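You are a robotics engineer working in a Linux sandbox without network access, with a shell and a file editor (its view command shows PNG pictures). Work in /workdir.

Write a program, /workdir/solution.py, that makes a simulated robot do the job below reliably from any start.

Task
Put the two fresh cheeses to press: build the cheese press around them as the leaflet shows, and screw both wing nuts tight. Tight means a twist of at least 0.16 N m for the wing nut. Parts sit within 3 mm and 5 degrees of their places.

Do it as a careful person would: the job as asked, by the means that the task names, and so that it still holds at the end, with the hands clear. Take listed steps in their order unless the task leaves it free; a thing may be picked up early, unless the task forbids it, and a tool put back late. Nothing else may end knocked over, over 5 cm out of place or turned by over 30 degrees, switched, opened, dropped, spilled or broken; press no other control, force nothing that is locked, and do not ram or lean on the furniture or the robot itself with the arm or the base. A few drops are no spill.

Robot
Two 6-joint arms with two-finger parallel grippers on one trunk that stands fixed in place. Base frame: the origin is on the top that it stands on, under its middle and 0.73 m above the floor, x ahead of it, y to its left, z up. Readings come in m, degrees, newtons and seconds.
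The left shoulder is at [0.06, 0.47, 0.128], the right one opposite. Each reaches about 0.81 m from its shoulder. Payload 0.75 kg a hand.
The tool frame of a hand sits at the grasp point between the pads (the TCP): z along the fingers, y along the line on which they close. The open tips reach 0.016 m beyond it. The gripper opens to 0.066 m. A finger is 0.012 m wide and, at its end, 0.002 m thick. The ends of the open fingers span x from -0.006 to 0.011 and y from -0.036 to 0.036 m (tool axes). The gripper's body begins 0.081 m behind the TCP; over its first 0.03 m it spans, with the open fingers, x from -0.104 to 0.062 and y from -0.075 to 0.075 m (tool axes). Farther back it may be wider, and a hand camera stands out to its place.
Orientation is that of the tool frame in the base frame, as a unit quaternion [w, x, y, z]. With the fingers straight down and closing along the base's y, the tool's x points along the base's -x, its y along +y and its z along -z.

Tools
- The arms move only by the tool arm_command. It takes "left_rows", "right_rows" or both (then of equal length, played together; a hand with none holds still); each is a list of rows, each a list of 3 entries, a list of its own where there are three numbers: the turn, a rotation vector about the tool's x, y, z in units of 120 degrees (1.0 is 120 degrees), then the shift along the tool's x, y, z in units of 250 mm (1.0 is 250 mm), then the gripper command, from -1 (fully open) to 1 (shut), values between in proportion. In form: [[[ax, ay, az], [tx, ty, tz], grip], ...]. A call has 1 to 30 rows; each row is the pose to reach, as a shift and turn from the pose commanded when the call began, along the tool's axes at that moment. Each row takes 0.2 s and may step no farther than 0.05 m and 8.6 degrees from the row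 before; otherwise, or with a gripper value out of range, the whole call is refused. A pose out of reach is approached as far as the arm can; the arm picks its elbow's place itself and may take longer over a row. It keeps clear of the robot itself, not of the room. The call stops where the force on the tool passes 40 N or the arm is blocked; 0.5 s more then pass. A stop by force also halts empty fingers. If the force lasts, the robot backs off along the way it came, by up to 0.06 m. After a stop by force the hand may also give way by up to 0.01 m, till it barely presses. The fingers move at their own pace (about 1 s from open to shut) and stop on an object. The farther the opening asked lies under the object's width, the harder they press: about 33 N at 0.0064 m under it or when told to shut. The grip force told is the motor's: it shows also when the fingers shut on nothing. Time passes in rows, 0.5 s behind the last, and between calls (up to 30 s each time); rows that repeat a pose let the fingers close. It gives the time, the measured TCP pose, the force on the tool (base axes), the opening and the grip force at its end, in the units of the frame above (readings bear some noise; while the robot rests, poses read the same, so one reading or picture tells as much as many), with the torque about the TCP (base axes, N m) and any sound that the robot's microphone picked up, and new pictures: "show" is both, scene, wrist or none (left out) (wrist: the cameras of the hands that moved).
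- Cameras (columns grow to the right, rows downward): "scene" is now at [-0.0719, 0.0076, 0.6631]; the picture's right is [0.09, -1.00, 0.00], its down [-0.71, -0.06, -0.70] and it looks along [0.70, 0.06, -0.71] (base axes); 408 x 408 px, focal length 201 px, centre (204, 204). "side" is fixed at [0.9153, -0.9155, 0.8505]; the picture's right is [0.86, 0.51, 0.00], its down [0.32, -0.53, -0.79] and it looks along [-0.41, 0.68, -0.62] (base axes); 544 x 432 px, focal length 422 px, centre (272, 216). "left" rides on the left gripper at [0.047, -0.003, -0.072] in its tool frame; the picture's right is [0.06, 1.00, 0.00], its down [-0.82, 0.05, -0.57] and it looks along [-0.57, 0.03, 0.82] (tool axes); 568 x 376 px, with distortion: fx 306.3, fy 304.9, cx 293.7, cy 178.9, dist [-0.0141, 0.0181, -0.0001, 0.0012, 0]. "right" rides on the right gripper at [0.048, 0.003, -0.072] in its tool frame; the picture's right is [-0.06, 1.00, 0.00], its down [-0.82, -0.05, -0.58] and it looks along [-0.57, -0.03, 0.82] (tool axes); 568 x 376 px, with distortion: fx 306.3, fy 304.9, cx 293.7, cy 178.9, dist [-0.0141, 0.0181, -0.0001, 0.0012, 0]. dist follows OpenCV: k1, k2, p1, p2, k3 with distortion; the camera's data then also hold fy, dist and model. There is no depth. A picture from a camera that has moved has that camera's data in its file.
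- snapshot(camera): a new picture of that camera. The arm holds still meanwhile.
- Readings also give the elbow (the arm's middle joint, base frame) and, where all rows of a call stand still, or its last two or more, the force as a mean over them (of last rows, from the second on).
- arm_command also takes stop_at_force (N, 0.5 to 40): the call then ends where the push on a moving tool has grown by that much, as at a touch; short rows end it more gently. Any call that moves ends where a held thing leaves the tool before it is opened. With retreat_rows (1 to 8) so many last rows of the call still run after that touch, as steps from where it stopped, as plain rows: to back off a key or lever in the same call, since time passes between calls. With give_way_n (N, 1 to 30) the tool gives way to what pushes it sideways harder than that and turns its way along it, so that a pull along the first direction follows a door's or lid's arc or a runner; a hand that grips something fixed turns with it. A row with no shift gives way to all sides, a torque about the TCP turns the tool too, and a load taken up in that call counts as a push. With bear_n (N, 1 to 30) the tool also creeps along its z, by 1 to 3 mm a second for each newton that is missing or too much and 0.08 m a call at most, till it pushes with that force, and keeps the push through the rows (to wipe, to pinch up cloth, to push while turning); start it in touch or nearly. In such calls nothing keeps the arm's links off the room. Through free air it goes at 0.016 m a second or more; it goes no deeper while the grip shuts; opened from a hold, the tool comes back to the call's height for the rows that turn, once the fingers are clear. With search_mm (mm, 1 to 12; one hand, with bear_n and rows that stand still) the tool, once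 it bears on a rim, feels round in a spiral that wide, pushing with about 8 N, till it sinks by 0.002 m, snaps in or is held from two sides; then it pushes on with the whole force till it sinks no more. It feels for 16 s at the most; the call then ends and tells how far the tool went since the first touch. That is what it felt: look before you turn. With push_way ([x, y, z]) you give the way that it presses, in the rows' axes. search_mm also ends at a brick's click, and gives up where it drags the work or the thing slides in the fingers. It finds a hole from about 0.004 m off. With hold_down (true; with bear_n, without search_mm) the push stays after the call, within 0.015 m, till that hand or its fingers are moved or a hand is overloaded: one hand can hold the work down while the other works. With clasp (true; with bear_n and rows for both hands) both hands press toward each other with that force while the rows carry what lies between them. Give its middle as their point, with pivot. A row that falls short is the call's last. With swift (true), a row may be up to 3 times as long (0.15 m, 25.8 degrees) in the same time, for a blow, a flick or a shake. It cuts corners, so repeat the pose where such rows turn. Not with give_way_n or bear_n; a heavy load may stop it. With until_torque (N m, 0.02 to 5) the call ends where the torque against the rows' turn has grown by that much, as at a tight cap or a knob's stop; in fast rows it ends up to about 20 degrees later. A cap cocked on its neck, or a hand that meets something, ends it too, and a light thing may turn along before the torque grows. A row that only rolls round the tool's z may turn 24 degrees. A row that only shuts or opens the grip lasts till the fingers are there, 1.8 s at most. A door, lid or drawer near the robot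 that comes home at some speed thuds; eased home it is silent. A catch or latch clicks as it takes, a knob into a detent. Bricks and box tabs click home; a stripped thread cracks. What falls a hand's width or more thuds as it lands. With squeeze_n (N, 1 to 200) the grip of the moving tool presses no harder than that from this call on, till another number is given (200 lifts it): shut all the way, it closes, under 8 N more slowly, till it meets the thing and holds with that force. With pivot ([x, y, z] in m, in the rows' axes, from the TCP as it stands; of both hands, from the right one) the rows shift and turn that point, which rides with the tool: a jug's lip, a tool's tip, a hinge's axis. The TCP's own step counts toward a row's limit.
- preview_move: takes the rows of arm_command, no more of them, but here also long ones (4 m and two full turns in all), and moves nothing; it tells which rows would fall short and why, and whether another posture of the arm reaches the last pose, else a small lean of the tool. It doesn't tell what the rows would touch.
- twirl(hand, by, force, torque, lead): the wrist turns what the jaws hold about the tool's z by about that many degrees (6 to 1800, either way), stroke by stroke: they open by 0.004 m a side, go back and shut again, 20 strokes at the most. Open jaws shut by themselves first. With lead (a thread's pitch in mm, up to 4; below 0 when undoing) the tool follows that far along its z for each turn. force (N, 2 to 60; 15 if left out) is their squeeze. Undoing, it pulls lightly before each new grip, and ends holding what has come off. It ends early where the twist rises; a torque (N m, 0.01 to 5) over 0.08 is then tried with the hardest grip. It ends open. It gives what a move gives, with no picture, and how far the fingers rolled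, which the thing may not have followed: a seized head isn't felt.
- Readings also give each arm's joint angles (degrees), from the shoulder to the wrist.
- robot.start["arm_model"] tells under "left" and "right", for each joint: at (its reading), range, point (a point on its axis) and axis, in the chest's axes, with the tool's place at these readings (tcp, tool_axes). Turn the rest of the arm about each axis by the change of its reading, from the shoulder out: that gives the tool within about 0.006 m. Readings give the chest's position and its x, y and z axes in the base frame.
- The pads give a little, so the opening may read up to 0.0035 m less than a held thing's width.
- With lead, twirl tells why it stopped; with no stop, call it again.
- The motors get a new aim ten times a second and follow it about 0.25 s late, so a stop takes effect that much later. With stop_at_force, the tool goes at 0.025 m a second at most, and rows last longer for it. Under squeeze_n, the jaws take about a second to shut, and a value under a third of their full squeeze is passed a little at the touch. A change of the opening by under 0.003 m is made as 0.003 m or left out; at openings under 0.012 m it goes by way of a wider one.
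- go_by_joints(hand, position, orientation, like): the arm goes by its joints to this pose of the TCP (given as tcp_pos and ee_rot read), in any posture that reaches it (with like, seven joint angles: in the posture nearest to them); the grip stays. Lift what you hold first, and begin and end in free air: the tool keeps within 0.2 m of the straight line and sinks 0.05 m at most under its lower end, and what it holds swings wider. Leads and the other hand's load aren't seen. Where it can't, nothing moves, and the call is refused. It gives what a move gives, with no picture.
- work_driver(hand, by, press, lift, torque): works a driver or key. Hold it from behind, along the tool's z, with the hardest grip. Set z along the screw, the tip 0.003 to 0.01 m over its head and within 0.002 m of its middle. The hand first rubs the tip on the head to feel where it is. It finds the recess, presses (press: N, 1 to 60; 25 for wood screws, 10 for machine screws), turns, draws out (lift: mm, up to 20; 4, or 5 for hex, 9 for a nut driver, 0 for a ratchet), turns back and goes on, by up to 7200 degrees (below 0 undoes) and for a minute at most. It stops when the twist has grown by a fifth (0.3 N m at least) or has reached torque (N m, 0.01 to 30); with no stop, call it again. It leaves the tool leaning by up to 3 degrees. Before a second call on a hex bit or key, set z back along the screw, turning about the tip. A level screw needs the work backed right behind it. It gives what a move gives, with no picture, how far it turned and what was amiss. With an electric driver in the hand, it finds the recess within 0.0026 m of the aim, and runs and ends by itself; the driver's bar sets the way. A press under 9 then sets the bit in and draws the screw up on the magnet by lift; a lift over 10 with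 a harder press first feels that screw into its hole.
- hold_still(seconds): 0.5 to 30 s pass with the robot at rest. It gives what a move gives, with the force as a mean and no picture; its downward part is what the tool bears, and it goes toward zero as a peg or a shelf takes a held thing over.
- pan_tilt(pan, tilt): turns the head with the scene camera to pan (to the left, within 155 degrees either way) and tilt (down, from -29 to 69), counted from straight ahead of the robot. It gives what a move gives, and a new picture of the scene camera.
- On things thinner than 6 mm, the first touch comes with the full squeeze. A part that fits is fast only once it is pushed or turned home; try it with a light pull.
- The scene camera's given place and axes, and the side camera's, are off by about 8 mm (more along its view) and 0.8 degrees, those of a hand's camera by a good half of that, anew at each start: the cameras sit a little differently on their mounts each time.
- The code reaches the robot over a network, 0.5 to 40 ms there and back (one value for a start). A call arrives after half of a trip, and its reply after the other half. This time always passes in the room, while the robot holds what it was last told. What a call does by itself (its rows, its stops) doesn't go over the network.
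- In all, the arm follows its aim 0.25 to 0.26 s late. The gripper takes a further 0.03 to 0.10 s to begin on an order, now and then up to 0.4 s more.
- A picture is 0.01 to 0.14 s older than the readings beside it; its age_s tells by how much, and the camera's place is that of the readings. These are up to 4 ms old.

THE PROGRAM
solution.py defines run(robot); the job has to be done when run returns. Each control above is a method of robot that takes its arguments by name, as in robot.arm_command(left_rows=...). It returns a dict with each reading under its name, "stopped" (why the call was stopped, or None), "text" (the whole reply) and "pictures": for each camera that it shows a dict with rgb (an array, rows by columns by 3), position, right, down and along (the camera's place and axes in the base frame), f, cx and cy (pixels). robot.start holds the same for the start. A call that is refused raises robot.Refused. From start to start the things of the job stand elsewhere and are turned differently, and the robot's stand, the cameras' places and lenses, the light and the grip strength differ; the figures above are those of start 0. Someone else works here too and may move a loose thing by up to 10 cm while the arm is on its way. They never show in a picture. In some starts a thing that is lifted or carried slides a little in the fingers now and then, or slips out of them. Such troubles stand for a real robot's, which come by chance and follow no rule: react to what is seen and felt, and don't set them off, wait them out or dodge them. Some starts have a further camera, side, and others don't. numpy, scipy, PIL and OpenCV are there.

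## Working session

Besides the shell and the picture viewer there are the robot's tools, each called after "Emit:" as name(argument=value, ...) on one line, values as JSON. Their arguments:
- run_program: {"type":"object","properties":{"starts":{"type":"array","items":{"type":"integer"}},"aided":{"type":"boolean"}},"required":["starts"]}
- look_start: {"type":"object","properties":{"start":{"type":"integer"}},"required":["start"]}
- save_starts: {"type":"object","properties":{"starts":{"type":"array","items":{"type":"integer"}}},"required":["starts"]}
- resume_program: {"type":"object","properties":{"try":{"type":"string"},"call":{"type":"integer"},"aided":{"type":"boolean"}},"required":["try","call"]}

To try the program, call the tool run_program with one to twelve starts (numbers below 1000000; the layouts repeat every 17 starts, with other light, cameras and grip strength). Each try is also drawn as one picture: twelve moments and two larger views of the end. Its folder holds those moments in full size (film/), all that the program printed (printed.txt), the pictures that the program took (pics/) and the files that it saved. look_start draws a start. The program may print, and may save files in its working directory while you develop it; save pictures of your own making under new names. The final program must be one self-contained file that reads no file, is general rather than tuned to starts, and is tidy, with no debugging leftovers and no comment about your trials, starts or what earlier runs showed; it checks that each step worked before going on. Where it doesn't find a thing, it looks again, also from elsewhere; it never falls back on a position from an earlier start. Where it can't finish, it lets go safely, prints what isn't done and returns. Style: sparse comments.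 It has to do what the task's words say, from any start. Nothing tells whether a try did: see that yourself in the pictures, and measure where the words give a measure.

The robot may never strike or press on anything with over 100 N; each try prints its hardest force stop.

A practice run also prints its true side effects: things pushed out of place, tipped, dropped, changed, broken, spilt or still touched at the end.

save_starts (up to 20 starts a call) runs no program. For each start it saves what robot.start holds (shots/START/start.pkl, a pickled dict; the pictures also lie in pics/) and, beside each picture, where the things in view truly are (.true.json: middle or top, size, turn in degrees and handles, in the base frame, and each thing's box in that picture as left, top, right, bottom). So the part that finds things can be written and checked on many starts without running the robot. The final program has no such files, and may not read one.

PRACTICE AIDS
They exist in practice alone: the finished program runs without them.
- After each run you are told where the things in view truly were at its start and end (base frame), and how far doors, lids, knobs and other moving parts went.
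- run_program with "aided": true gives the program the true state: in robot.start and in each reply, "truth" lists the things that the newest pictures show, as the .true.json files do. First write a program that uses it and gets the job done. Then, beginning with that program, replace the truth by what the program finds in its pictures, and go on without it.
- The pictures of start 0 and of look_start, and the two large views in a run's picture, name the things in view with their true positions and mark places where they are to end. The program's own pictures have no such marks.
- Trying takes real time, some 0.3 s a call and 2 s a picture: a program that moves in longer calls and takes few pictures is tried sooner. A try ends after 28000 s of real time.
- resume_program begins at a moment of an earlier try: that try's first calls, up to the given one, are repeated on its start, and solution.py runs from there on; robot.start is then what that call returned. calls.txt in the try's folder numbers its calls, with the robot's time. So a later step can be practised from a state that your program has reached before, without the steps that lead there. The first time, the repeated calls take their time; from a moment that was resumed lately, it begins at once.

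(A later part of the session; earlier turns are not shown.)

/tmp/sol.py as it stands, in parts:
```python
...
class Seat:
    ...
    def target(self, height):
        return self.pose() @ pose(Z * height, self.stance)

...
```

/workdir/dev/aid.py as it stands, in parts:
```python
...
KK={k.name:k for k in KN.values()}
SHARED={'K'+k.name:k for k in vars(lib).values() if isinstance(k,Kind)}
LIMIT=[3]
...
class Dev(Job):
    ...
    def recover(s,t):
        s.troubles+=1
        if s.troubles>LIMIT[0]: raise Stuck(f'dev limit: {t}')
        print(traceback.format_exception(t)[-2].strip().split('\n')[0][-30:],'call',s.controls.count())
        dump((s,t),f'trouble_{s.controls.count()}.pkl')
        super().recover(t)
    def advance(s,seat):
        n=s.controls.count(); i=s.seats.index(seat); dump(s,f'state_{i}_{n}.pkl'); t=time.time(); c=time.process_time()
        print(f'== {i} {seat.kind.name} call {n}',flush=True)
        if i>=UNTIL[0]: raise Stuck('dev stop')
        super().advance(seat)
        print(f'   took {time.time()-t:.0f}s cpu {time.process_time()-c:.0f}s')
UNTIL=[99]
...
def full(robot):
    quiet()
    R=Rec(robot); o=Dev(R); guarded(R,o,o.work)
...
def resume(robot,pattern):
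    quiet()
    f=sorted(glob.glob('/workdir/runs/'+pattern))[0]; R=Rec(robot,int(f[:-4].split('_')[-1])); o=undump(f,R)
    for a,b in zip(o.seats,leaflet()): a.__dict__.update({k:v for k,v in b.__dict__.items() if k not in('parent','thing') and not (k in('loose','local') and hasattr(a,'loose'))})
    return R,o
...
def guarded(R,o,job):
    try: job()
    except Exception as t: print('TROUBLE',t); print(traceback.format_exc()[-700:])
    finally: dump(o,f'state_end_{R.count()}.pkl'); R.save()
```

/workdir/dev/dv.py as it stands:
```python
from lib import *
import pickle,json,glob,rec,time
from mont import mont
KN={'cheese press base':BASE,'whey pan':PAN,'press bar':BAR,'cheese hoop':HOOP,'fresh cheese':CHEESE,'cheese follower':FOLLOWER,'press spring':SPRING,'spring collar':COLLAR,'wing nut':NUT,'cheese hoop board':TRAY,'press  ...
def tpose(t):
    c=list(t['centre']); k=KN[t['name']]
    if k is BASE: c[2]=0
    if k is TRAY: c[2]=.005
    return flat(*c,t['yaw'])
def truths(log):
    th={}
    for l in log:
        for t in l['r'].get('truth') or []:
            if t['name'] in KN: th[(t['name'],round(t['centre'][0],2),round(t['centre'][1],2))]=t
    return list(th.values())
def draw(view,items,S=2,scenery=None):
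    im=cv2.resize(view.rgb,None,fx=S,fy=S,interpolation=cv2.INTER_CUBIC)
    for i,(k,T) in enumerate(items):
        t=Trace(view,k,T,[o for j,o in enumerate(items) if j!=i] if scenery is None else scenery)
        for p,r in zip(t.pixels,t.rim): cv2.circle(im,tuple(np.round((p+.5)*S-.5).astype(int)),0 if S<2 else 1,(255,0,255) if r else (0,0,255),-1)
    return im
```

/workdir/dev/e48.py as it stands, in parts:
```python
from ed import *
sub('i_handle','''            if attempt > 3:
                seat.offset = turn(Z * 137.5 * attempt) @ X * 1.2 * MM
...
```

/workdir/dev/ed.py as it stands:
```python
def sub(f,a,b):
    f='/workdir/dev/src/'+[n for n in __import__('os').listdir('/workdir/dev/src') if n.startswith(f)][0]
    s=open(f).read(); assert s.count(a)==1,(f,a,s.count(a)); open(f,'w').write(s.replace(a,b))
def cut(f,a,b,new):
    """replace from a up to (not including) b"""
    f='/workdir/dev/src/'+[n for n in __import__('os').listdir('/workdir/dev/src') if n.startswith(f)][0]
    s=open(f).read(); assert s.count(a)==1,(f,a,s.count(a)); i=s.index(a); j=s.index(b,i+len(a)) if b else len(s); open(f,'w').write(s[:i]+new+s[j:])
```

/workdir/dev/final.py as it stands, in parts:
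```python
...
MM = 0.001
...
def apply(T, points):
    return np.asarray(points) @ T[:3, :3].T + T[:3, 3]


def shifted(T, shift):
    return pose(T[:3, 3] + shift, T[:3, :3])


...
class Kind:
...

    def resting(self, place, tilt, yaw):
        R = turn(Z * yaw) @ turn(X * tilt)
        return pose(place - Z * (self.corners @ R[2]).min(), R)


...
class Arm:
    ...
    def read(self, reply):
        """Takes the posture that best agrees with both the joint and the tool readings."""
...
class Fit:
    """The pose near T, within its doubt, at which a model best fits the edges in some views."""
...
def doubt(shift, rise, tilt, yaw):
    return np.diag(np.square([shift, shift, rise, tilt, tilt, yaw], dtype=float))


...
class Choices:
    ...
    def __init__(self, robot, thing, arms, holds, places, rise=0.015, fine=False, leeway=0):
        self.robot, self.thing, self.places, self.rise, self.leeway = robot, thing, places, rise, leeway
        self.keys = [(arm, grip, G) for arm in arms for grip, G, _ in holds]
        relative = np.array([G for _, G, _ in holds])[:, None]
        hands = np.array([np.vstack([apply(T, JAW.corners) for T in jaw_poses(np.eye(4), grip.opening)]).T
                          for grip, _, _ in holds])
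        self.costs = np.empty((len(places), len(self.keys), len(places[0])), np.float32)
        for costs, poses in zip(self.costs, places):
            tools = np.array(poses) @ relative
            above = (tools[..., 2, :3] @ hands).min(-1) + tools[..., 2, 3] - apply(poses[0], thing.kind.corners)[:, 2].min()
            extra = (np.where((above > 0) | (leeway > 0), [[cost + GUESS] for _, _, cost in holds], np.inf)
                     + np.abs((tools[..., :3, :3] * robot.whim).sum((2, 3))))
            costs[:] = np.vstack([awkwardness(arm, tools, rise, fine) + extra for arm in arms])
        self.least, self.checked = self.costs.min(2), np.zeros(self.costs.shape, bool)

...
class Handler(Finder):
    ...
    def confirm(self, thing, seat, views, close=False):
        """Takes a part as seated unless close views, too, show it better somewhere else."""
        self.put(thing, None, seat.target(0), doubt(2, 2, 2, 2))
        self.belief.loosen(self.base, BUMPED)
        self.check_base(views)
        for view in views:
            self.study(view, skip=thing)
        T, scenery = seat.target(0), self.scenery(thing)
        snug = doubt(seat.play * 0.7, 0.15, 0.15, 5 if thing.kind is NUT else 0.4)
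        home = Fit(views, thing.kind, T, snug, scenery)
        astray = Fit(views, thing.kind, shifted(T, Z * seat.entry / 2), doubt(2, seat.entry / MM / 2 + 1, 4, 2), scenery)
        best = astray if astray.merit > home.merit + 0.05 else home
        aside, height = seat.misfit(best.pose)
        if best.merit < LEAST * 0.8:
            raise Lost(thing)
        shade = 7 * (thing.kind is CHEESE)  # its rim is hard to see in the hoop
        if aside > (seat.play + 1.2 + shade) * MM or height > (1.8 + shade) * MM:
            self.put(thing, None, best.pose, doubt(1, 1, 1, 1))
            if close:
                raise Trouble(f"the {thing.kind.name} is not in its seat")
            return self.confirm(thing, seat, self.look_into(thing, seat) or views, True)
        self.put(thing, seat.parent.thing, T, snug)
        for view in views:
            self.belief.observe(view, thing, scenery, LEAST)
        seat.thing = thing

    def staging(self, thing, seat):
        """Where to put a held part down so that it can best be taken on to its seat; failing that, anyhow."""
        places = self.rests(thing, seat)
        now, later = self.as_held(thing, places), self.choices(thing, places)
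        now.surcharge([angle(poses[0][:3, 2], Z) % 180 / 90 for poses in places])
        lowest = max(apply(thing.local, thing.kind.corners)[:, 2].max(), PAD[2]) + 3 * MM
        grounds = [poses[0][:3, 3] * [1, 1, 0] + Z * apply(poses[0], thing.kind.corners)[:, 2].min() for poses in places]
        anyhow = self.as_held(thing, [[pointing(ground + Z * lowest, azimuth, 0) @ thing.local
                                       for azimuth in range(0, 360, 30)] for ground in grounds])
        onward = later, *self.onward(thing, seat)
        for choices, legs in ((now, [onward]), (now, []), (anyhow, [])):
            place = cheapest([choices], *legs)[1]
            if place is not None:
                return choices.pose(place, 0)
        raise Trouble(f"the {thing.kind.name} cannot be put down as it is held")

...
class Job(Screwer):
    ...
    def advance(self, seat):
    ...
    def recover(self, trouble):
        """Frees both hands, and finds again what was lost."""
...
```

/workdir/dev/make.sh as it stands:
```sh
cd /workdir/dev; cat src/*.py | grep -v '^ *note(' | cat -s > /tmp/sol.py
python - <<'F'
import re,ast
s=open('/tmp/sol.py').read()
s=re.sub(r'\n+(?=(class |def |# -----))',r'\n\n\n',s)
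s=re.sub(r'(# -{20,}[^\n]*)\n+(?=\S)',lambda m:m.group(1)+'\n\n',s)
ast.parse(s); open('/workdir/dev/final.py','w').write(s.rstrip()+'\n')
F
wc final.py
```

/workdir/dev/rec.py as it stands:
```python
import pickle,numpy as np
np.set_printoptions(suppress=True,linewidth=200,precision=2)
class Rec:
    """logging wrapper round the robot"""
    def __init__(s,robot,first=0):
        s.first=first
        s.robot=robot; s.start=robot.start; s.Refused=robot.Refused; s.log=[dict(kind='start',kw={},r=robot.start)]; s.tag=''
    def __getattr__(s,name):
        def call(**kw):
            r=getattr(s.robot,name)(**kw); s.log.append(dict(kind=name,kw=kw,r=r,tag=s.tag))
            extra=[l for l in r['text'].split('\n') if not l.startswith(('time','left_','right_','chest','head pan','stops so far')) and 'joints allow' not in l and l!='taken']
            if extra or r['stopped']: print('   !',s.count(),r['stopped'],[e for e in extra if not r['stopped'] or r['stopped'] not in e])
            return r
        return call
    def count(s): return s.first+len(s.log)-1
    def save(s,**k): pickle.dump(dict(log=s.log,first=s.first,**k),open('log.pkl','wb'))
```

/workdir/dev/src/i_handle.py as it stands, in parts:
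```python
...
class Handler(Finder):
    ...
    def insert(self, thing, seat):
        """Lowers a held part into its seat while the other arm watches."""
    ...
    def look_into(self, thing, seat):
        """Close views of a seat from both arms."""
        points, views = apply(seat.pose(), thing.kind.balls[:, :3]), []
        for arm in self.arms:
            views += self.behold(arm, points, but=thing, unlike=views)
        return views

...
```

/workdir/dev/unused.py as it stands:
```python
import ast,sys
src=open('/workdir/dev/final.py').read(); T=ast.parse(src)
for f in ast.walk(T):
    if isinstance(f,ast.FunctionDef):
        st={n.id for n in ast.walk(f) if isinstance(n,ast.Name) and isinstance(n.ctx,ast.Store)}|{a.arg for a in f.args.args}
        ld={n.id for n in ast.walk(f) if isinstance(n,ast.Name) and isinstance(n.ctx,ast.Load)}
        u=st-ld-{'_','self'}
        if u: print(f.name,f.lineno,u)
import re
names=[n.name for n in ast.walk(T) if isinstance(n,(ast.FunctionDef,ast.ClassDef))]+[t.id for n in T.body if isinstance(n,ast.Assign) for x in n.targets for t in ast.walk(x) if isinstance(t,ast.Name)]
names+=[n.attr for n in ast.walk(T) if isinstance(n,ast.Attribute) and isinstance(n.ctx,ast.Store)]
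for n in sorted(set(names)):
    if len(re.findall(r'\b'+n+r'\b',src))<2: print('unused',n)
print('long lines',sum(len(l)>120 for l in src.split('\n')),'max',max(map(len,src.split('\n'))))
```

```bash
cd /workdir/dev; cat > e49.py <<'F'
from ed import *
sub('i_grip','''            above = (tools[..., 2, :3] @ hands).min(-1) + tools[..., 2, 3] - apply(poses[0], thing.kind.corners)[:, 2].min()
''','''            above = (tools[..., 2, :3] @ hands).min(-1) + tools[..., 2, 3] - thing.kind.footing(poses[0])[2]
''')
sub('c_','''    def resting(self, place, tilt, yaw):
''','''    def footing(self, T):
        """The place under the part's middle, level with its lowest point."""
        return T[:3, 3] + Z * (self.corners @ T[2, :3]).min()

    def resting(self, place, tilt, yaw):
''')
sub('i_handle','''        grounds = [poses[0][:3, 3] * [1, 1, 0] + Z * apply(poses[0], thing.kind.corners)[:, 2].min() for poses in places]
''','''        grounds = [thing.kind.footing(poses[0]) for poses in places]
''')
sub('i_handle','''        astray = Fit(views, thing.kind, shifted(T, Z * seat.entry / 2), doubt(2, seat.entry / MM / 2 + 1, 4, 2), scenery)
''','''        midway = seat.entry / 2
        astray = Fit(views, thing.kind, shifted(T, Z * midway), doubt(2, midway / MM + 1, 4, 2), scenery)
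''')
F
python e49.py; python - <<'F'
s=open('aid.py').read()
s=s.replace("""        super().advance(seat)
""","""        try: super().advance(seat)
        except (Trouble,Stuck): raise
        except Exception: print('CRASH',traceback.format_exc()); raise
""")
s=s.replace("""        super().recover(t)
""","""        try: super().recover(t)
        except (Trouble,Stuck): raise
        except Exception: print('CRASH',traceback.format_exc()); raise
""")
open('aid.py','w').write(s)
F
bash build.sh; bash make.sh; awk 'length>120{print FILENAME": "FNR": "$0}' final.py; python unused.py; cat ../solution.py; cat plan.sh
```

```text
  2199  13398 107226 final.py
long lines 0 max 120
import sys; sys.path.insert(0,'/workdir/dev')
from aid import *
def run(robot):
    LIMIT[0]=10
    full(robot)
(python t47.py 102 103 104 105 106 107 108 109 110 > a.txt &  python t47.py 111 112 113 114 115 116 117 118 > b.txt; wait); cat a.txt b.txt
```

```bash
cd /workdir; ls runs/048_start136/*.pkl | xargs -n1 basename | tr '\n' ' '; cat > solution.py <<'F'
import sys; sys.path.insert(0,'/workdir/dev')
from aid import *
def run(robot):
    LIMIT[0]=10; UNTIL[0]=9
    R,o=resume(robot,'048_start136/state_5_142*')
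    orig=Dev.confirm
    def harsh(s,thing,seat,views,close=False):
        # force the second look once for each part
        if not close:
            s.put(thing,None,seat.target(0),doubt(1,1,1,1))
            print('forced close look')
            return orig(s,thing,seat,s.look_into(thing,seat) or views,True)
        return orig(s,thing,seat,views,close)
    Dev.confirm=harsh
    guarded(R,o,o.build)
F
```

```text
log.pkl state_0_2.pkl state_0_20.pkl state_10_436.pkl state_11_458.pkl state_11_476.pkl state_12_502.pkl state_13_529.pkl state_13_547.pkl state_13_570.pkl state_14_697.pkl state_14_726.pkl state_1_39.pkl state_2_71.pkl state_3_96.pkl state_4_119.pkl state_5_142.pkl state_5_171.pkl state_5_183.pkl state_6_205.pkl state_7_229.pkl state_8_252.pkl state_8_272.pkl state_9_391.pkl state_9_410.pkl state_end_871.pkl trouble_167.pkl trouble_176.pkl trouble_195.pkl trouble_535.pkl 
```

Emit:
resume_program(try="048_start136", call=142, aided=true)

```text
start 136: the program ran to its end; ended at 422 s after 0 calls; force stops 0; side effects: none; picture: runs/049_start136/film.png
truly, at the start (base frame, m): cheese press base middle [0.473, 0.076, 0.08], turned 9.0 degrees; whey pan middle [0.465, -0.286, 0.019], turned 179.0 degrees; press bar middle [0.438, -0.101, 0.016], turned 163.0 degrees; cheese hoop middle [0.674, 0.23, 0.03], turned 153.0 degrees; fresh cheese middle [0.555, 0.247, 0.025], turned -55.0 degrees; cheese follower middle [0.453, 0.292, 0.028], turned 30.0 degrees; press spring middle [0.599, -0.348, 0.025], turned -118.0 degrees; spring collar middle [0.506, -0.368, 0.012], turned 7.0 degrees; cheese hoop middle [0.69, 0.403, 0.03], turned 1.0 degrees; fresh cheese middle [0.495, 0.443, 0.025], turned -135.0 degrees; cheese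 follower middle [0.385, 0.393, 0.028], turned -63.0 degrees; press spring middle [0.646, -0.379, 0.015], turned -113.0 degrees; spring collar middle [0.588, -0.284, 0.015], turned 89.0 degrees; wing nut middle [0.634, -0.264, 0.018], turned -90.0 degrees; wing nut middle [0.506, -0.205, 0.018], turned -13.0 degrees; leaflet middle [0.18, 0.088, 0.133], turned 91.0 degrees
truly, at the end (base frame, m): cheese press base middle [0.378, 0.08, 0.08], turned 81.0 degrees; whey pan middle [0.379, 0.08, 0.027], turned -99.0 degrees; press bar middle [0.438, -0.101, 0.016], turned 163.0 degrees; cheese hoop middle [0.373, 0.041, 0.046], turned 17.0 degrees; fresh cheese middle [0.372, 0.041, 0.041], turned -147.0 degrees; cheese follower middle [0.453, 0.292, 0.028], turned 30.0 degrees; press spring middle [0.599, -0.348, 0.025], turned -118.0 degrees; spring collar middle [0.506, -0.368, 0.012], turned 7.0 degrees; cheese hoop middle [0.385, 0.12, 0.046], turned 24.0 degrees; fresh cheese middle [0.495, 0.443, 0.025], turned -135.0 degrees; cheese follower middle [0.385, 0.393, 0.028], turned -63.0 degrees; press spring middle [0.646, -0.379, 0.015], turned -113.0 degrees; spring collar middle [0.588, -0.284, 0.015], turned 89.0 degrees; wing nut middle [0.634, -0.266, 0.018], turned -90.0 degrees; wing nut middle [0.504, -0.204, 0.018], turned -13.0 degrees; leaflet middle [0.18, 0.088, 0.133], turned 91.0 degrees
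```

```bash
cd /workdir/runs/049_start136; ls; cat notes.txt printed.txt | tail -30
```

```text
calls.txt
film
film.png
log.pkl
notes.txt
pics
printed.txt
solution.py
state_5_142.pkl
state_end_142.pkl
== 5 cheese call 142
CRASH Traceback (most recent call last):
  File "/workdir/dev/aid.py", line 32, in advance
    try: super().advance(seat)
         ~~~~~~~~~~~~~~~^^^^^^
  File "/workdir/dev/lib.py", line 2134, in advance
    thing = min([t for t in self.all_of(seat.kind) if t.parent is None],
                key=lambda t: (t.lost, seat.parent and norm((t.pose() - seat.pose())[:3, 3])))
ValueError: min() iterable argument is empty

TROUBLE min() iterable argument is empty
Traceback (most recent call last):
  File "/workdir/dev/aid.py", line 63, in guarded
    try: job()
         ~~~^^
  File "/workdir/dev/lib.py", line 2205, in build
    self.advance(self.pending()[0])
    ~~~~~~~~~~~~^^^^^^^^^^^^^^^^^^^
  File "/workdir/dev/aid.py", line 32, in advance
    try: super().advance(seat)
         ~~~~~~~~~~~~~~~^^^^^^
  File "/workdir/dev/lib.py", line 2134, in advance
    thing = min([t for t in self.all_of(seat.kind) if t.parent is None],
ValueError: min() iterable argument is empty
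```

```bash
cd /workdir/dev; sed -i 's/if isinstance(k,Kind)}$/if isinstance(k,Kind) and k is not lib.SQUEEZED_CHEESE}/' aid.py; grep -n SHARED aid.py | head -2
```

```text
5:SHARED={'K'+k.name:k for k in vars(lib).values() if isinstance(k,Kind) and k is not lib.SQUEEZED_CHEESE}
16:        def persistent_load(s,k): return R if k=='rec' else SHARED[k]
```

Emit:
resume_program(try="048_start136", call=142, aided=true)

```text
start 136: the program ran to its end; ended at 758 s after 140 calls; force stops 0; side effects: none; picture: runs/050_start136/film.png
truly, at the start (base frame, m): cheese press base middle [0.473, 0.076, 0.08], turned 9.0 degrees; whey pan middle [0.465, -0.286, 0.019], turned 179.0 degrees; press bar middle [0.438, -0.101, 0.016], turned 163.0 degrees; cheese hoop middle [0.674, 0.23, 0.03], turned 153.0 degrees; fresh cheese middle [0.555, 0.247, 0.025], turned -55.0 degrees; cheese follower middle [0.453, 0.292, 0.028], turned 30.0 degrees; press spring middle [0.599, -0.348, 0.025], turned -118.0 degrees; spring collar middle [0.506, -0.368, 0.012], turned 7.0 degrees; cheese hoop middle [0.69, 0.403, 0.03], turned 1.0 degrees; fresh cheese middle [0.495, 0.443, 0.025], turned -135.0 degrees; cheese follower middle [0.385, 0.393, 0.028], turned -63.0 degrees; press spring middle [0.646, -0.379, 0.015], turned -113.0 degrees; spring collar middle [0.588, -0.284, 0.015], turned 89.0 degrees; wing nut middle [0.634, -0.264, 0.018], turned -90.0 degrees; wing nut middle [0.506, -0.205, 0.018], turned -13.0 degrees; leaflet middle [0.18, 0.088, 0.133], turned 91.0 degrees
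truly, at the end (base frame, m): cheese press base middle [0.378, 0.08, 0.08], turned 81.0 degrees; whey pan middle [0.378, 0.08, 0.027], turned -99.0 degrees; press bar middle [0.378, 0.08, 0.101], turned 81.0 degrees; cheese hoop middle [0.373, 0.041, 0.046], turned 17.0 degrees; fresh cheese middle [0.372, 0.04, 0.041], turned -147.0 degrees; cheese follower middle [0.373, 0.042, 0.074], turned -102.0 degrees; press spring middle [0.599, -0.348, 0.025], turned -118.0 degrees; spring collar middle [0.506, -0.368, 0.012], turned 7.0 degrees; cheese hoop middle [0.384, 0.119, 0.046], turned 25.0 degrees; fresh cheese middle [0.384, 0.118, 0.041], turned 71.0 degrees; cheese follower middle [0.384, 0.119, 0.074], turned -73.0 degrees; press spring middle [0.646, -0.379, 0.015], turned -113.0 degrees; spring collar middle [0.588, -0.284, 0.015], turned 89.0 degrees; wing nut middle [0.634, -0.266, 0.018], turned -90.0 degrees; wing nut middle [0.504, -0.204, 0.018], turned -13.0 degrees; leaflet middle [0.18, 0.088, 0.133], turned 91.0 degrees
```

```bash
cd /workdir/runs/050_start136; grep -E "==|hover|probe|aside|down|RECOVER|confirm|forced|CRASH" notes.txt | cut -c1-140
```

```text
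== 5 cheese call 142
   hover [0.  0.9 2.9 0.1 0.2 0. ] [ -47.   26.   77.    1.   78. -139.]
   probe 0.0 [-0.2 -0.3 -4.8  0.2  0.1  0. ]
   aside 0.4 above -2.1
   down  [-0.  -0.6 31.1  0.1 -0.2  0.1]
forced close look
   confirm 0.49 0.59 aside 1.3 height 1.0 [ 0.8 -2.9 -0.   0.   0.  -0. ] [ 1.1  0.7 -5.2 12.8 -5.9 -0. ]
== 6 follower call 172
   hover [-0.3  0.4  3.7  0.2  0.1  0. ] [ -52.   29.   71.   -5.   71. -142.]
   probe 0.0 [ 0.5 -0.  -5.2  0.2 -0.1  0.2]
   aside 0.5 above -2.9
   down  [-0.2  0.5  1.1  0.1  0.   0.1]
forced close look
   confirm 0.65 0.66 aside 0.3 height -0.1 [-0.1  0.3 -0.1 -0.1 -0.  -0. ] [-0.   0.4 -0.3 -0.1 -0.3  0. ]
== 7 follower call 200
   hover [ 0.  -0.7  3.9 -0.2 -0.1 -0. ] [ -50.   26.   75.    6.   79. -112.]
   probe 0.0 [-0.7 -0.3 -4.6 -0.3 -0.1 -0.1]
   aside 1.4 above -0.3
   down  [-0.8 -0.8  1.7 -0.  -0.4 -0.1]
forced close look
   confirm 0.65 0.65 aside 1.0 height -0.1 [-0.9 -0.5 -0.1 -0.  -0.  -0. ] [-0.9 -0.4 -0.2 -0.  -0.1  0. ]
== 8 bar call 226
   set down 0.99 [ 336. -480.    9.] [-0.4 -0.9  0.2 -0.  -0.   0.2]
== 8 bar call 242
   hover [ 0.1  1.   5.   0.2 -0.  -0. ] [ 55.  40.  42.  15.  71. 156.]
   probe 0.0 [-0.1  0.2 -5.2 -0.2 -0.1  0.1]
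   aside 1.1 above -1.8
   hover [ 0.2 -0.1  4.8  0.2 -0.1  0. ] [ 55.  40.  50.  15.  65. 154.]
   probe 0.0 [ 0.3 -0.3 -4.7  0.1 -0.1 -0. ]
   aside 0.7 above -1.2
   down  [ 0.6  0.4  4.  -0.  -0.2 -0.1]
forced close look
   confirm 0.84 0.84 aside 0.8 height -0.2 [ 0.2  0.6 -0.5 -0.1  0.  -0.2] [ 0.3  0.6 -0.5 -0.1  0.  -0.2]
== 9 spring call 282
```

```bash
cd /workdir; cat > solution.py <<'F'
import sys; sys.path.insert(0,'/workdir/dev')
from aid import *
def run(robot):
    LIMIT[0]=12
    full(robot)
F
```

```text
(no output)
```

Emit:
run_program(starts=[141,143,146,147,148,149,150,151,152], aided=true)

```text
start 141: the program ran to its end; ended at 1675 s after 708 calls; force stops 0; side effects: none; picture: runs/051_start141/film.png
truly, at the start (base frame, m): cheese press base middle [0.476, -0.056, 0.08], turned -26.0 degrees; whey pan middle [0.436, -0.448, 0.019], turned 91.0 degrees; press bar middle [0.479, -0.261, 0.019], turned -179.0 degrees; cheese hoop middle [0.386, 0.373, 0.03], turned 68.0 degrees; fresh cheese middle [0.588, 0.167, 0.025], turned -66.0 degrees; cheese follower middle [0.426, 0.193, 0.028], turned 86.0 degrees; press spring middle [0.532, -0.463, 0.025], turned 102.0 degrees; spring collar middle [0.554, -0.383, 0.015], turned 94.0 degrees; cheese hoop middle [0.653, 0.335, 0.034], turned 31.0 degrees; fresh cheese middle [0.506, 0.292, 0.025], turned -173.0 degrees; cheese follower middle [0.432, 0.293, 0.028], turned 86.0 degrees; press spring middle [0.664, -0.438, 0.025], turned 99.0 degrees; spring collar middle [0.51, -0.39, 0.015], turned 103.0 degrees; wing nut middle [0.637, -0.369, 0.018], turned 120.0 degrees; wing nut middle [0.495, -0.205, 0.008], turned -164.0 degrees; leaflet middle [0.188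, 0.027, 0.133], turned 82.0 degrees
truly, at the end (base frame, m): cheese press base middle [0.383, -0.023, 0.08], turned -96.0 degrees; whey pan middle [0.384, -0.023, 0.027], turned -96.0 degrees; press bar middle [0.384, -0.023, 0.101], turned -96.0 degrees; cheese hoop middle [0.38, -0.063, 0.046], turned -139.0 degrees; fresh cheese middle [0.38, -0.062, 0.041], turned -99.0 degrees; cheese follower middle [0.381, -0.062, 0.074], turned -7.0 degrees; press spring middle [0.395, 0.077, 0.125], turned -1.0 degrees; spring collar middle [0.373, -0.125, 0.145], turned 34.0 degrees; cheese hoop middle [0.389, 0.016, 0.046], turned 33.0 degrees; fresh cheese middle [0.391, 0.016, 0.041], turned 100.0 degrees; cheese follower middle [0.39, 0.016, 0.074], turned -22.0 degrees; press spring middle [0.375, -0.125, 0.125], turned 67.0 degrees; spring collar middle [0.394, 0.078, 0.145], turned -125.0 degrees; wing nut middle [0.373, -0.125, 0.162], turned -15.0 degrees; wing nut middle [0.394, 0.078, 0.162], turned 119.0 degrees; press bar board middle [0.525, -0.348, 0.009], turned 90.0 degrees

start 143: the program ran to its end; ended at 1573 s after 531 calls; force stops 0; side effects: none; picture: runs/051_start143/film.png
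truly, at the start (base frame, m): cheese press base middle [0.429, 0.048, 0.08], turned 91.0 degrees; whey pan middle [0.47, -0.295, 0.019], turned -180.0 degrees; press bar middle [0.525, -0.17, 0.019], turned -180.0 degrees; cheese hoop middle [0.606, 0.275, 0.034], turned -162.0 degrees; fresh cheese middle [0.496, 0.247, 0.025], turned 63.0 degrees; cheese follower middle [0.42, 0.264, 0.028], turned 94.0 degrees; press spring middle [0.665, -0.367, 0.025], turned -144.0 degrees; spring collar middle [0.645, -0.29, 0.015], turned 90.0 degrees; cheese hoop middle [0.664, 0.468, 0.03], turned -175.0 degrees; fresh cheese middle [0.504, 0.424, 0.025], turned -20.0 degrees; cheese follower middle [0.369, 0.406, 0.028], turned -17.0 degrees; press spring middle [0.542, -0.4, 0.009], turned 178.0 degrees; spring collar middle [0.593, -0.29, 0.015], turned 90.0 degrees; wing nut middle [0.472, -0.375, 0.009], turned -156.0 degrees; wing nut middle [0.593, -0.238, 0.021], turned 90.0 degrees; leaflet middle [0.208, 0.105, 0.133], turned 81.0 degrees
truly, at the end (base frame, m): cheese press base middle [0.397, 0.03, 0.08], turned 85.0 degrees; whey pan middle [0.397, 0.03, 0.027], turned -95.0 degrees; press bar middle [0.397, 0.031, 0.101], turned -95.0 degrees; cheese hoop middle [0.394, -0.01, 0.046], turned 152.0 degrees; fresh cheese middle [0.394, -0.012, 0.041], turned 42.0 degrees; cheese follower middle [0.395, -0.01, 0.074], turned -63.0 degrees; press spring middle [0.387, -0.07, 0.125], turned -107.0 degrees; spring collar middle [0.388, -0.071, 0.145], turned 79.0 degrees; cheese hoop middle [0.4, 0.07, 0.046], turned -128.0 degrees; fresh cheese middle [0.398, 0.07, 0.041], turned -124.0 degrees; cheese follower middle [0.4, 0.07, 0.074], turned -59.0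 degrees; press spring middle [0.406, 0.13, 0.125], turned 146.0 degrees; spring collar middle [0.406, 0.131, 0.145], turned 25.0 degrees; wing nut middle [0.472, -0.375, 0.009], turned -156.0 degrees; wing nut middle [0.315, 0.02, 0.008], turned -139.0 degrees; cheese hoop board middle [0.512, 0.351, 0.005], turned 94.0 degrees

start 146: the program ran to its end; ended at 1785 s after 766 calls; force stops 0; side effects: none; picture: runs/051_start146/film.png
truly, at the start (base frame, m): cheese press base middle [0.49, -0.049, 0.08], turned -24.0 degrees; whey pan middle [0.381, -0.398, 0.019], turned 95.0 degrees; press bar middle [0.509, -0.275, 0.019], turned -177.0 degrees; cheese hoop middle [0.616, 0.389, 0.03], turned -2.0 degrees; fresh cheese middle [0.428, 0.114, 0.021], turned -122.0 degrees; cheese follower middle [0.51, 0.23, 0.028], turned 150.0 degrees; press spring middle [0.657, -0.459, 0.025], turned 91.0 degrees; spring collar middle [0.614, -0.477, 0.011], turned -126.0 degrees; cheese hoop middle [0.663, 0.21, 0.034], turned -55.0 degrees; fresh cheese middle [0.357, 0.329, 0.02], turned -99.0 degrees; cheese follower middle [0.483, 0.364, 0.028], turned 19.0 degrees; press spring middle [0.548, -0.47, 0.025], turned 86.0 degrees; spring collar middle [0.583, -0.417, 0.015], turned -67.0 degrees; wing nut middle [0.632, -0.337, 0.021], turned 93.0 degrees; wing nut middle [0.58, -0.339, 0.021], turned 93.0 degrees; cheese hoop board middle [0.527, 0.25, 0.005], turned 89.0 degrees
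truly, at the end (base frame, m): cheese press base middle [0.37, -0.049, 0.08], turned -94.0 degrees; whey pan middle [0.369, -0.049, 0.027], turned -94.0 degrees; press bar middle [0.369, -0.048, 0.101], turned -94.0 degrees; cheese hoop middle [0.372, -0.009, 0.046], turned -23.0 degrees; fresh cheese middle [0.368, -0.089, 0.041], turned -110.0 degrees; cheese follower middle [0.365, -0.089, 0.074], turned 176.0 degrees; press spring middle [0.364, -0.15, 0.125], turned 74.0 degrees; spring collar middle [0.362, -0.15, 0.145], turned -113.0 degrees; cheese hoop middle [0.366, -0.089, 0.046], turned -131.0 degrees; fresh cheese middle [0.374, -0.009, 0.041], turned -5.0 degrees; cheese follower middle [0.371, -0.009, 0.074], turned 61.0 degrees; press spring middle [0.377, 0.053, 0.125], turned -158.0 degrees; spring collar middle [0.376, 0.053, 0.145], turned -104.0 degrees; wing nut middle [0.362, -0.15, 0.162], turned 93.0 degrees; wing nut middle [0.377, 0.053, 0.162], turned -115.0 degrees; press bar board middle [0.512, -0.355, 0.009], turned 93.0 degrees

start 147: the program ran to its end; ended at 2219 s after 1006 calls; force stops 0; side effects: none; picture: runs/051_start147/film.png
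truly, at the start (base frame, m): cheese press base middle [0.494, -0.031, 0.08], turned 174.0 degrees; whey pan middle [0.47, -0.395, 0.019], turned -180.0 degrees; press bar middle [0.521, -0.238, 0.019], turned -17.0 degrees; cheese hoop middle [0.646, 0.196, 0.034], turned 128.0 degrees; fresh cheese middle [0.516, 0.207, 0.025], turned 137.0 degrees; cheese follower middle [0.44, 0.153, 0.028], turned 167.0 degrees; press spring middle [0.639, -0.314, 0.025], turned -145.0 degrees; spring collar middle [0.616, -0.484, 0.005], turned -43.0 degrees; cheese hoop middle [0.626, 0.35, 0.034], turned -5.0 degrees; fresh cheese middle [0.399, 0.35, 0.025], turned -180.0 degrees; cheese follower middle [0.355, 0.273, 0.024], turned -1.0 degrees; press spring middle [0.465, -0.495, 0.009], turned 0.0 degrees; spring collar middle [0.39, -0.316, 0.015], turned 119.0 degrees; wing nut middle [0.626, -0.397, 0.018], turned 135.0 degrees; wing nut middle [0.593, -0.338, 0.021], turned 90.0 degrees; leaflet middle [0.179, -0.071, 0.133], turned 90.0 degrees
truly, at the end (base frame, m): cheese press base middle [0.347, -0.045, 0.08], turned 81.0 degrees; whey pan middle [0.346, -0.045, 0.027], turned 81.0 degrees; press bar middle [0.348, -0.045, 0.101], turned -99.0 degrees; cheese hoop middle [0.34, -0.084, 0.046], turned 116.0 degrees; fresh cheese middle [0.338, -0.084, 0.041], turned 141.0 degrees; cheese follower middle [0.339, -0.085, 0.074], turned -163.0 degrees; press spring middle [0.365, 0.057, 0.125], turned -108.0 degrees; spring collar middle [0.331, -0.145, 0.145], turned -160.0 degrees; cheese hoop middle [0.353, -0.006, 0.046], turned 40.0 degrees; fresh cheese middle [0.354, -0.007, 0.041], turned -64.0 degrees; cheese follower middle [0.352, -0.007, 0.074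], turned 150.0 degrees; press spring middle [0.332, -0.147, 0.125], turned -116.0 degrees; spring collar middle [0.364, 0.056, 0.145], turned 54.0 degrees; wing nut middle [0.33, -0.145, 0.162], turned -2.0 degrees; wing nut middle [0.363, 0.056, 0.162], turned 132.0 degrees; press bar board middle [0.524, -0.351, 0.009], turned 90.0 degrees

start 148: the program ran to its end; ended at 1826 s after 767 calls; force stops 0; side effects: none; picture: runs/051_start148/film.png
truly, at the start (base frame, m): cheese press base middle [0.434, 0.032, 0.08], turned -149.0 degrees; whey pan middle [0.352, -0.407, 0.019], turned -91.0 degrees; press bar middle [0.444, -0.232, 0.019], turned 1.0 degrees; cheese hoop middle [0.573, 0.25, 0.034], turned 90.0 degrees; fresh cheese middle [0.468, 0.212, 0.025], turned -51.0 degrees; cheese follower middle [0.371, 0.22, 0.028], turned -13.0 degrees; press spring middle [0.537, -0.409, 0.025], turned -94.0 degrees; spring collar middle [0.596, -0.339, 0.015], turned 96.0 degrees; cheese hoop middle [0.609, 0.346, 0.034], turned -136.0 degrees; fresh cheese middle [0.304, 0.381, 0.02], turned -8.0 degrees; cheese follower middle [0.411, 0.379, 0.028], turned 175.0 degrees; press spring middle [0.473, -0.427, 0.025], turned 99.0 degrees; spring collar middle [0.589, -0.404, 0.015], turned -175.0 degrees; wing nut middle [0.605, -0.24, 0.018], turned 15.0 degrees; wing nut middle [0.434, -0.13, 0.008], turned -123.0 degrees; leaflet middle [0.16, -0.051, 0.133], turned 89.0 degrees
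truly, at the end (base frame, m): cheese press base middle [0.357, -0.01, 0.08], turned -94.0 degrees; whey pan middle [0.357, -0.011, 0.027], turned 86.0 degrees; press bar middle [0.357, -0.01, 0.101], turned 86.0 degrees; cheese hoop middle [0.355, -0.05, 0.046], turned 108.0 degrees; fresh cheese middle [0.355, -0.05, 0.041], turned -118.0 degrees; cheese follower middle [0.355, -0.049, 0.074], turned 80.0 degrees; press spring middle [0.348, -0.111, 0.125], turned -168.0 degrees; spring collar middle [0.363, 0.091, 0.145], turned 65.0 degrees; cheese hoop middle [0.359, 0.029, 0.046], turned -84.0 degrees; fresh cheese middle [0.36, 0.03, 0.041], turned 75.0 degrees; cheese follower middle [0.359, 0.03, 0.074], turned -109.0 degrees; press spring middle [0.363, 0.09, 0.125], turned -115.0 degrees; spring collar middle [0.35, -0.112, 0.145], turned -150.0 degrees; wing nut middle [0.364, 0.092, 0.162], turned 143.0 degrees; wing nut middle [0.35, -0.112, 0.162], turned 138.0 degrees; press bar board middle [0.471, -0.312, 0.009], turned 96.0 degrees

start 149: the program ran to its end; ended at 1607 s after 694 calls; force stops 0; side effects: none; picture: runs/051_start149/film.png
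truly, at the start (base frame, m): cheese press base middle [0.459, -0.055, 0.08], turned 92.0 degrees; whey pan middle [0.466, -0.405, 0.019], turned -180.0 degrees; press bar middle [0.441, -0.31, 0.019], turned 10.0 degrees; cheese hoop middle [0.399, 0.185, 0.034], turned 42.0 degrees; fresh cheese middle [0.498, 0.116, 0.022], turned -167.0 degrees; cheese follower middle [0.564, 0.225, 0.028], turned -175.0 degrees; press spring middle [0.623, -0.325, 0.025], turned -105.0 degrees; spring collar middle [0.602, -0.485, 0.012], turned -132.0 degrees; cheese hoop middle [0.633, 0.315, 0.034], turned 167.0 degrees; fresh cheese middle [0.532, 0.354, 0.025], turned 22.0 degrees; cheese follower middle [0.377, 0.284, 0.024], turned -57.0 degrees; press spring middle [0.419, -0.474, 0.025], turned 10.0 degrees; spring collar middle [0.615, -0.394, 0.015], turned 3.0 degrees; wing nut middle [0.659, -0.401, 0.018], turned -64.0 degrees; wing nut middle [0.42, -0.227, 0.008], turned 136.0 degrees; leaflet middle [0.212, 0.044, 0.133], turned 93.0 degrees
truly, at the end (base frame, m): cheese press base middle [0.402, -0.03, 0.08], turned 91.0 degrees; whey pan middle [0.402, -0.03, 0.027], turned 91.0 degrees; press bar middle [0.402, -0.029, 0.101], turned -89.0 degrees; cheese hoop middle [0.403, -0.07, 0.046], turned 136.0 degrees; fresh cheese middle [0.402, -0.072, 0.041], turned 159.0 degrees; cheese follower middle [0.402, -0.071, 0.074], turned -164.0 degrees; press spring middle [0.4, 0.07, 0.125], turned -23.0 degrees; spring collar middle [0.403, -0.131, 0.145], turned -83.0 degrees; cheese hoop middle [0.402, 0.009, 0.046], turned 117.0 degrees; fresh cheese middle [0.403, 0.01, 0.041], turned -125.0 degrees; cheese follower middle [0.402, 0.01, 0.074], turned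 32.0 degrees; press spring middle [0.403, -0.131, 0.125], turned -21.0 degrees; spring collar middle [0.401, 0.072, 0.145], turned 48.0 degrees; wing nut middle [0.403, -0.132, 0.162], turned 67.0 degrees; wing nut middle [0.4, 0.072, 0.162], turned 135.0 degrees; press bar board middle [0.521, -0.36, 0.009], turned 90.0 degrees

start 150: the program ran to its end; ended at 3111 s after 882 calls; force stops 0; side effects: none; picture: runs/051_start150/film.png
truly, at the start (base frame, m): cheese press base middle [0.492, 0.06, 0.08], turned 27.0 degrees; whey pan middle [0.47, -0.295, 0.019], turned 180.0 degrees; press bar middle [0.445, -0.137, 0.019], turned 161.0 degrees; cheese hoop middle [0.62, 0.287, 0.034], turned 86.0 degrees; fresh cheese middle [0.517, 0.314, 0.025], turned -71.0 degrees; cheese follower middle [0.413, 0.332, 0.028], turned -108.0 degrees; press spring middle [0.645, -0.34, 0.025], turned 90.0 degrees; spring collar middle [0.528, -0.378, 0.011], turned -134.0 degrees; cheese hoop middle [0.679, 0.399, 0.034], turned -24.0 degrees; fresh cheese middle [0.508, 0.46, 0.025], turned -73.0 degrees; cheese follower middle [0.374, 0.425, 0.026], turned 116.0 degrees; press spring middle [0.603, -0.315, 0.025], turned -125.0 degrees; spring collar middle [0.416, -0.377, 0.011], turned 167.0 degrees; wing nut middle [0.593, -0.378, 0.009], turned -111.0 degrees; wing nut middle [0.597, -0.218, 0.018], turned -4.0 degrees; leaflet middle [0.192, 0.106, 0.133], turned 87.0 degrees
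truly, at the end (base frame, m): cheese press base middle [0.371, 0.059, 0.08], turned 85.0 degrees; whey pan middle [0.371, 0.058, 0.027], turned -95.0 degrees; press bar middle [0.372, 0.06, 0.101], turned 85.0 degrees; cheese hoop middle [0.368, 0.018, 0.046], turned 43.0 degrees; fresh cheese middle [0.368, 0.017, 0.041], turned -123.0 degrees; cheese follower middle [0.368, 0.017, 0.074], turned 80.0 degrees; press spring middle [0.364, -0.043, 0.125], turned 140.0 degrees; spring collar middle [0.363, -0.043, 0.145], turned 45.0 degrees; cheese hoop middle [0.375, 0.098, 0.046], turned -16.0 degrees; fresh cheese middle [0.375, 0.098, 0.041], turned 167.0 degrees; cheese follower middle [0.376, 0.097, 0.074], turned -128.0 degrees; press spring middle [0.382, 0.159, 0.125], turned -171.0 degrees; spring collar middle [0.381, 0.16, 0.145], turned -35.0 degrees; wing nut middle [0.294, 0.057, 0.026], turned -177.0 degrees; wing nut middle [0.38, 0.161, 0.162], turned 180.0 degrees; cheese hoop board middle [0.526, 0.344, 0.005], turned 86.0 degrees

start 151: the program ran to its end; ended at 1578 s after 673 calls; force stops 0; side effects: none; picture: runs/051_start151/film.png
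truly, at the start (base frame, m): cheese press base middle [0.459, -0.057, 0.08], turned 111.0 degrees; whey pan middle [0.43, -0.395, 0.019], turned -163.0 degrees; press bar middle [0.511, -0.286, 0.019], turned -175.0 degrees; cheese hoop middle [0.696, 0.148, 0.03], turned 73.0 degrees; fresh cheese middle [0.504, 0.182, 0.025], turned 84.0 degrees; cheese follower middle [0.415, 0.134, 0.028], turned -27.0 degrees; press spring middle [0.645, -0.445, 0.025], turned 95.0 degrees; spring collar middle [0.641, -0.395, 0.015], turned 95.0 degrees; cheese hoop middle [0.699, 0.348, 0.03], turned -56.0 degrees; fresh cheese middle [0.515, 0.359, 0.025], turned -137.0 degrees; cheese follower middle [0.432, 0.33, 0.028], turned -155.0 degrees; press spring middle [0.516, -0.478, 0.025], turned 84.0 degrees; spring collar middle [0.556, -0.425, 0.015], turned 159.0 degrees; wing nut middle [0.562, -0.482, 0.018], turned 38.0 degrees; wing nut middle [0.584, -0.348, 0.021], turned 95.0 degrees; leaflet middle [0.199, -0.052, 0.133], turned 89.0 degrees
truly, at the end (base frame, m): cheese press base middle [0.387, -0.028, 0.08], turned 87.0 degrees; whey pan middle [0.388, -0.028, 0.027], turned 87.0 degrees; press bar middle [0.388, -0.028, 0.101], turned -93.0 degrees; cheese hoop middle [0.386, -0.068, 0.046], turned -31.0 degrees; fresh cheese middle [0.386, -0.067, 0.041], turned 1.0 degrees; cheese follower middle [0.387, -0.067, 0.074], turned -42.0 degrees; press spring middle [0.384, -0.131, 0.125], turned 15.0 degrees; spring collar middle [0.382, -0.13, 0.145], turned 50.0 degrees; cheese hoop middle [0.39, 0.011, 0.046], turned -43.0 degrees; fresh cheese middle [0.39, 0.011, 0.041], turned -170.0 degrees; cheese follower middle [0.39, 0.012, 0.074], turned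 99.0 degrees; press spring middle [0.393, 0.072, 0.125], turned 71.0 degrees; spring collar middle [0.393, 0.074, 0.145], turned -94.0 degrees; wing nut middle [0.383, -0.13, 0.162], turned -37.0 degrees; wing nut middle [0.392, 0.073, 0.162], turned 112.0 degrees; press bar board middle [0.516, -0.368, 0.009], turned 95.0 degrees

start 152: the program ran to its end; ended at 1774 s after 706 calls; force stops 0; side effects: none; picture: runs/051_start152/film.png
truly, at the start (base frame, m): cheese press base middle [0.484, 0.079, 0.08], turned 5.0 degrees; whey pan middle [0.462, -0.39, 0.017], turned 108.0 degrees; press bar middle [0.525, -0.17, 0.019], turned -180.0 degrees; cheese hoop middle [0.62, 0.486, 0.03], turned -73.0 degrees; fresh cheese middle [0.501, 0.253, 0.025], turned -131.0 degrees; cheese follower middle [0.419, 0.329, 0.028], turned -154.0 degrees; press spring middle [0.598, -0.401, 0.01], turned -2.0 degrees; spring collar middle [0.645, -0.29, 0.015], turned 90.0 degrees; cheese hoop middle [0.59, 0.389, 0.034], turned -178.0 degrees; fresh cheese middle [0.502, 0.443, 0.025], turned 86.0 degrees; cheese follower middle [0.401, 0.455, 0.028], turned 97.0 degrees; press spring middle [0.582, -0.298, 0.025], turned -113.0 degrees; spring collar middle [0.655, -0.357, 0.015], turned -124.0 degrees; wing nut middle [0.667, -0.25, 0.017], turned 171.0 degrees; wing nut middle [0.533, -0.217, 0.018], turned 173.0 degrees; leaflet middle [0.198, -0.06, 0.133], turned 79.0 degrees
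truly, at the end (base frame, m): cheese press base middle [0.407, 0.028, 0.08], turned 85.0 degrees; whey pan middle [0.407, 0.029, 0.027], turned -95.0 degrees; press bar middle [0.408, 0.028, 0.101], turned -95.0 degrees; cheese hoop middle [0.411, 0.068, 0.046], turned -92.0 degrees; fresh cheese middle [0.404, -0.011, 0.041], turned 163.0 degrees; cheese follower middle [0.404, -0.012, 0.074], turned -83.0 degrees; press spring middle [0.399, -0.076, 0.125], turned -156.0 degrees; spring collar middle [0.415, 0.129, 0.145], turned 117.0 degrees; cheese hoop middle [0.404, -0.012, 0.046], turned 133.0 degrees; fresh cheese middle [0.41, 0.067, 0.041], turned -102.0 degrees; cheese follower middle [0.411, 0.067, 0.074], turned -155.0 degrees; press spring middle [0.416, 0.128, 0.125], turned -149.0 degrees; spring collar middle [0.398, -0.074, 0.145], turned -80.0 degrees; wing nut middle [0.663, -0.255, 0.015], turned 133.0 degrees; wing nut middle [0.415, 0.13, 0.162], turned -165.0 degrees; cheese hoop board middle [0.515, 0.348, 0.005], turned 86.0 degrees
```

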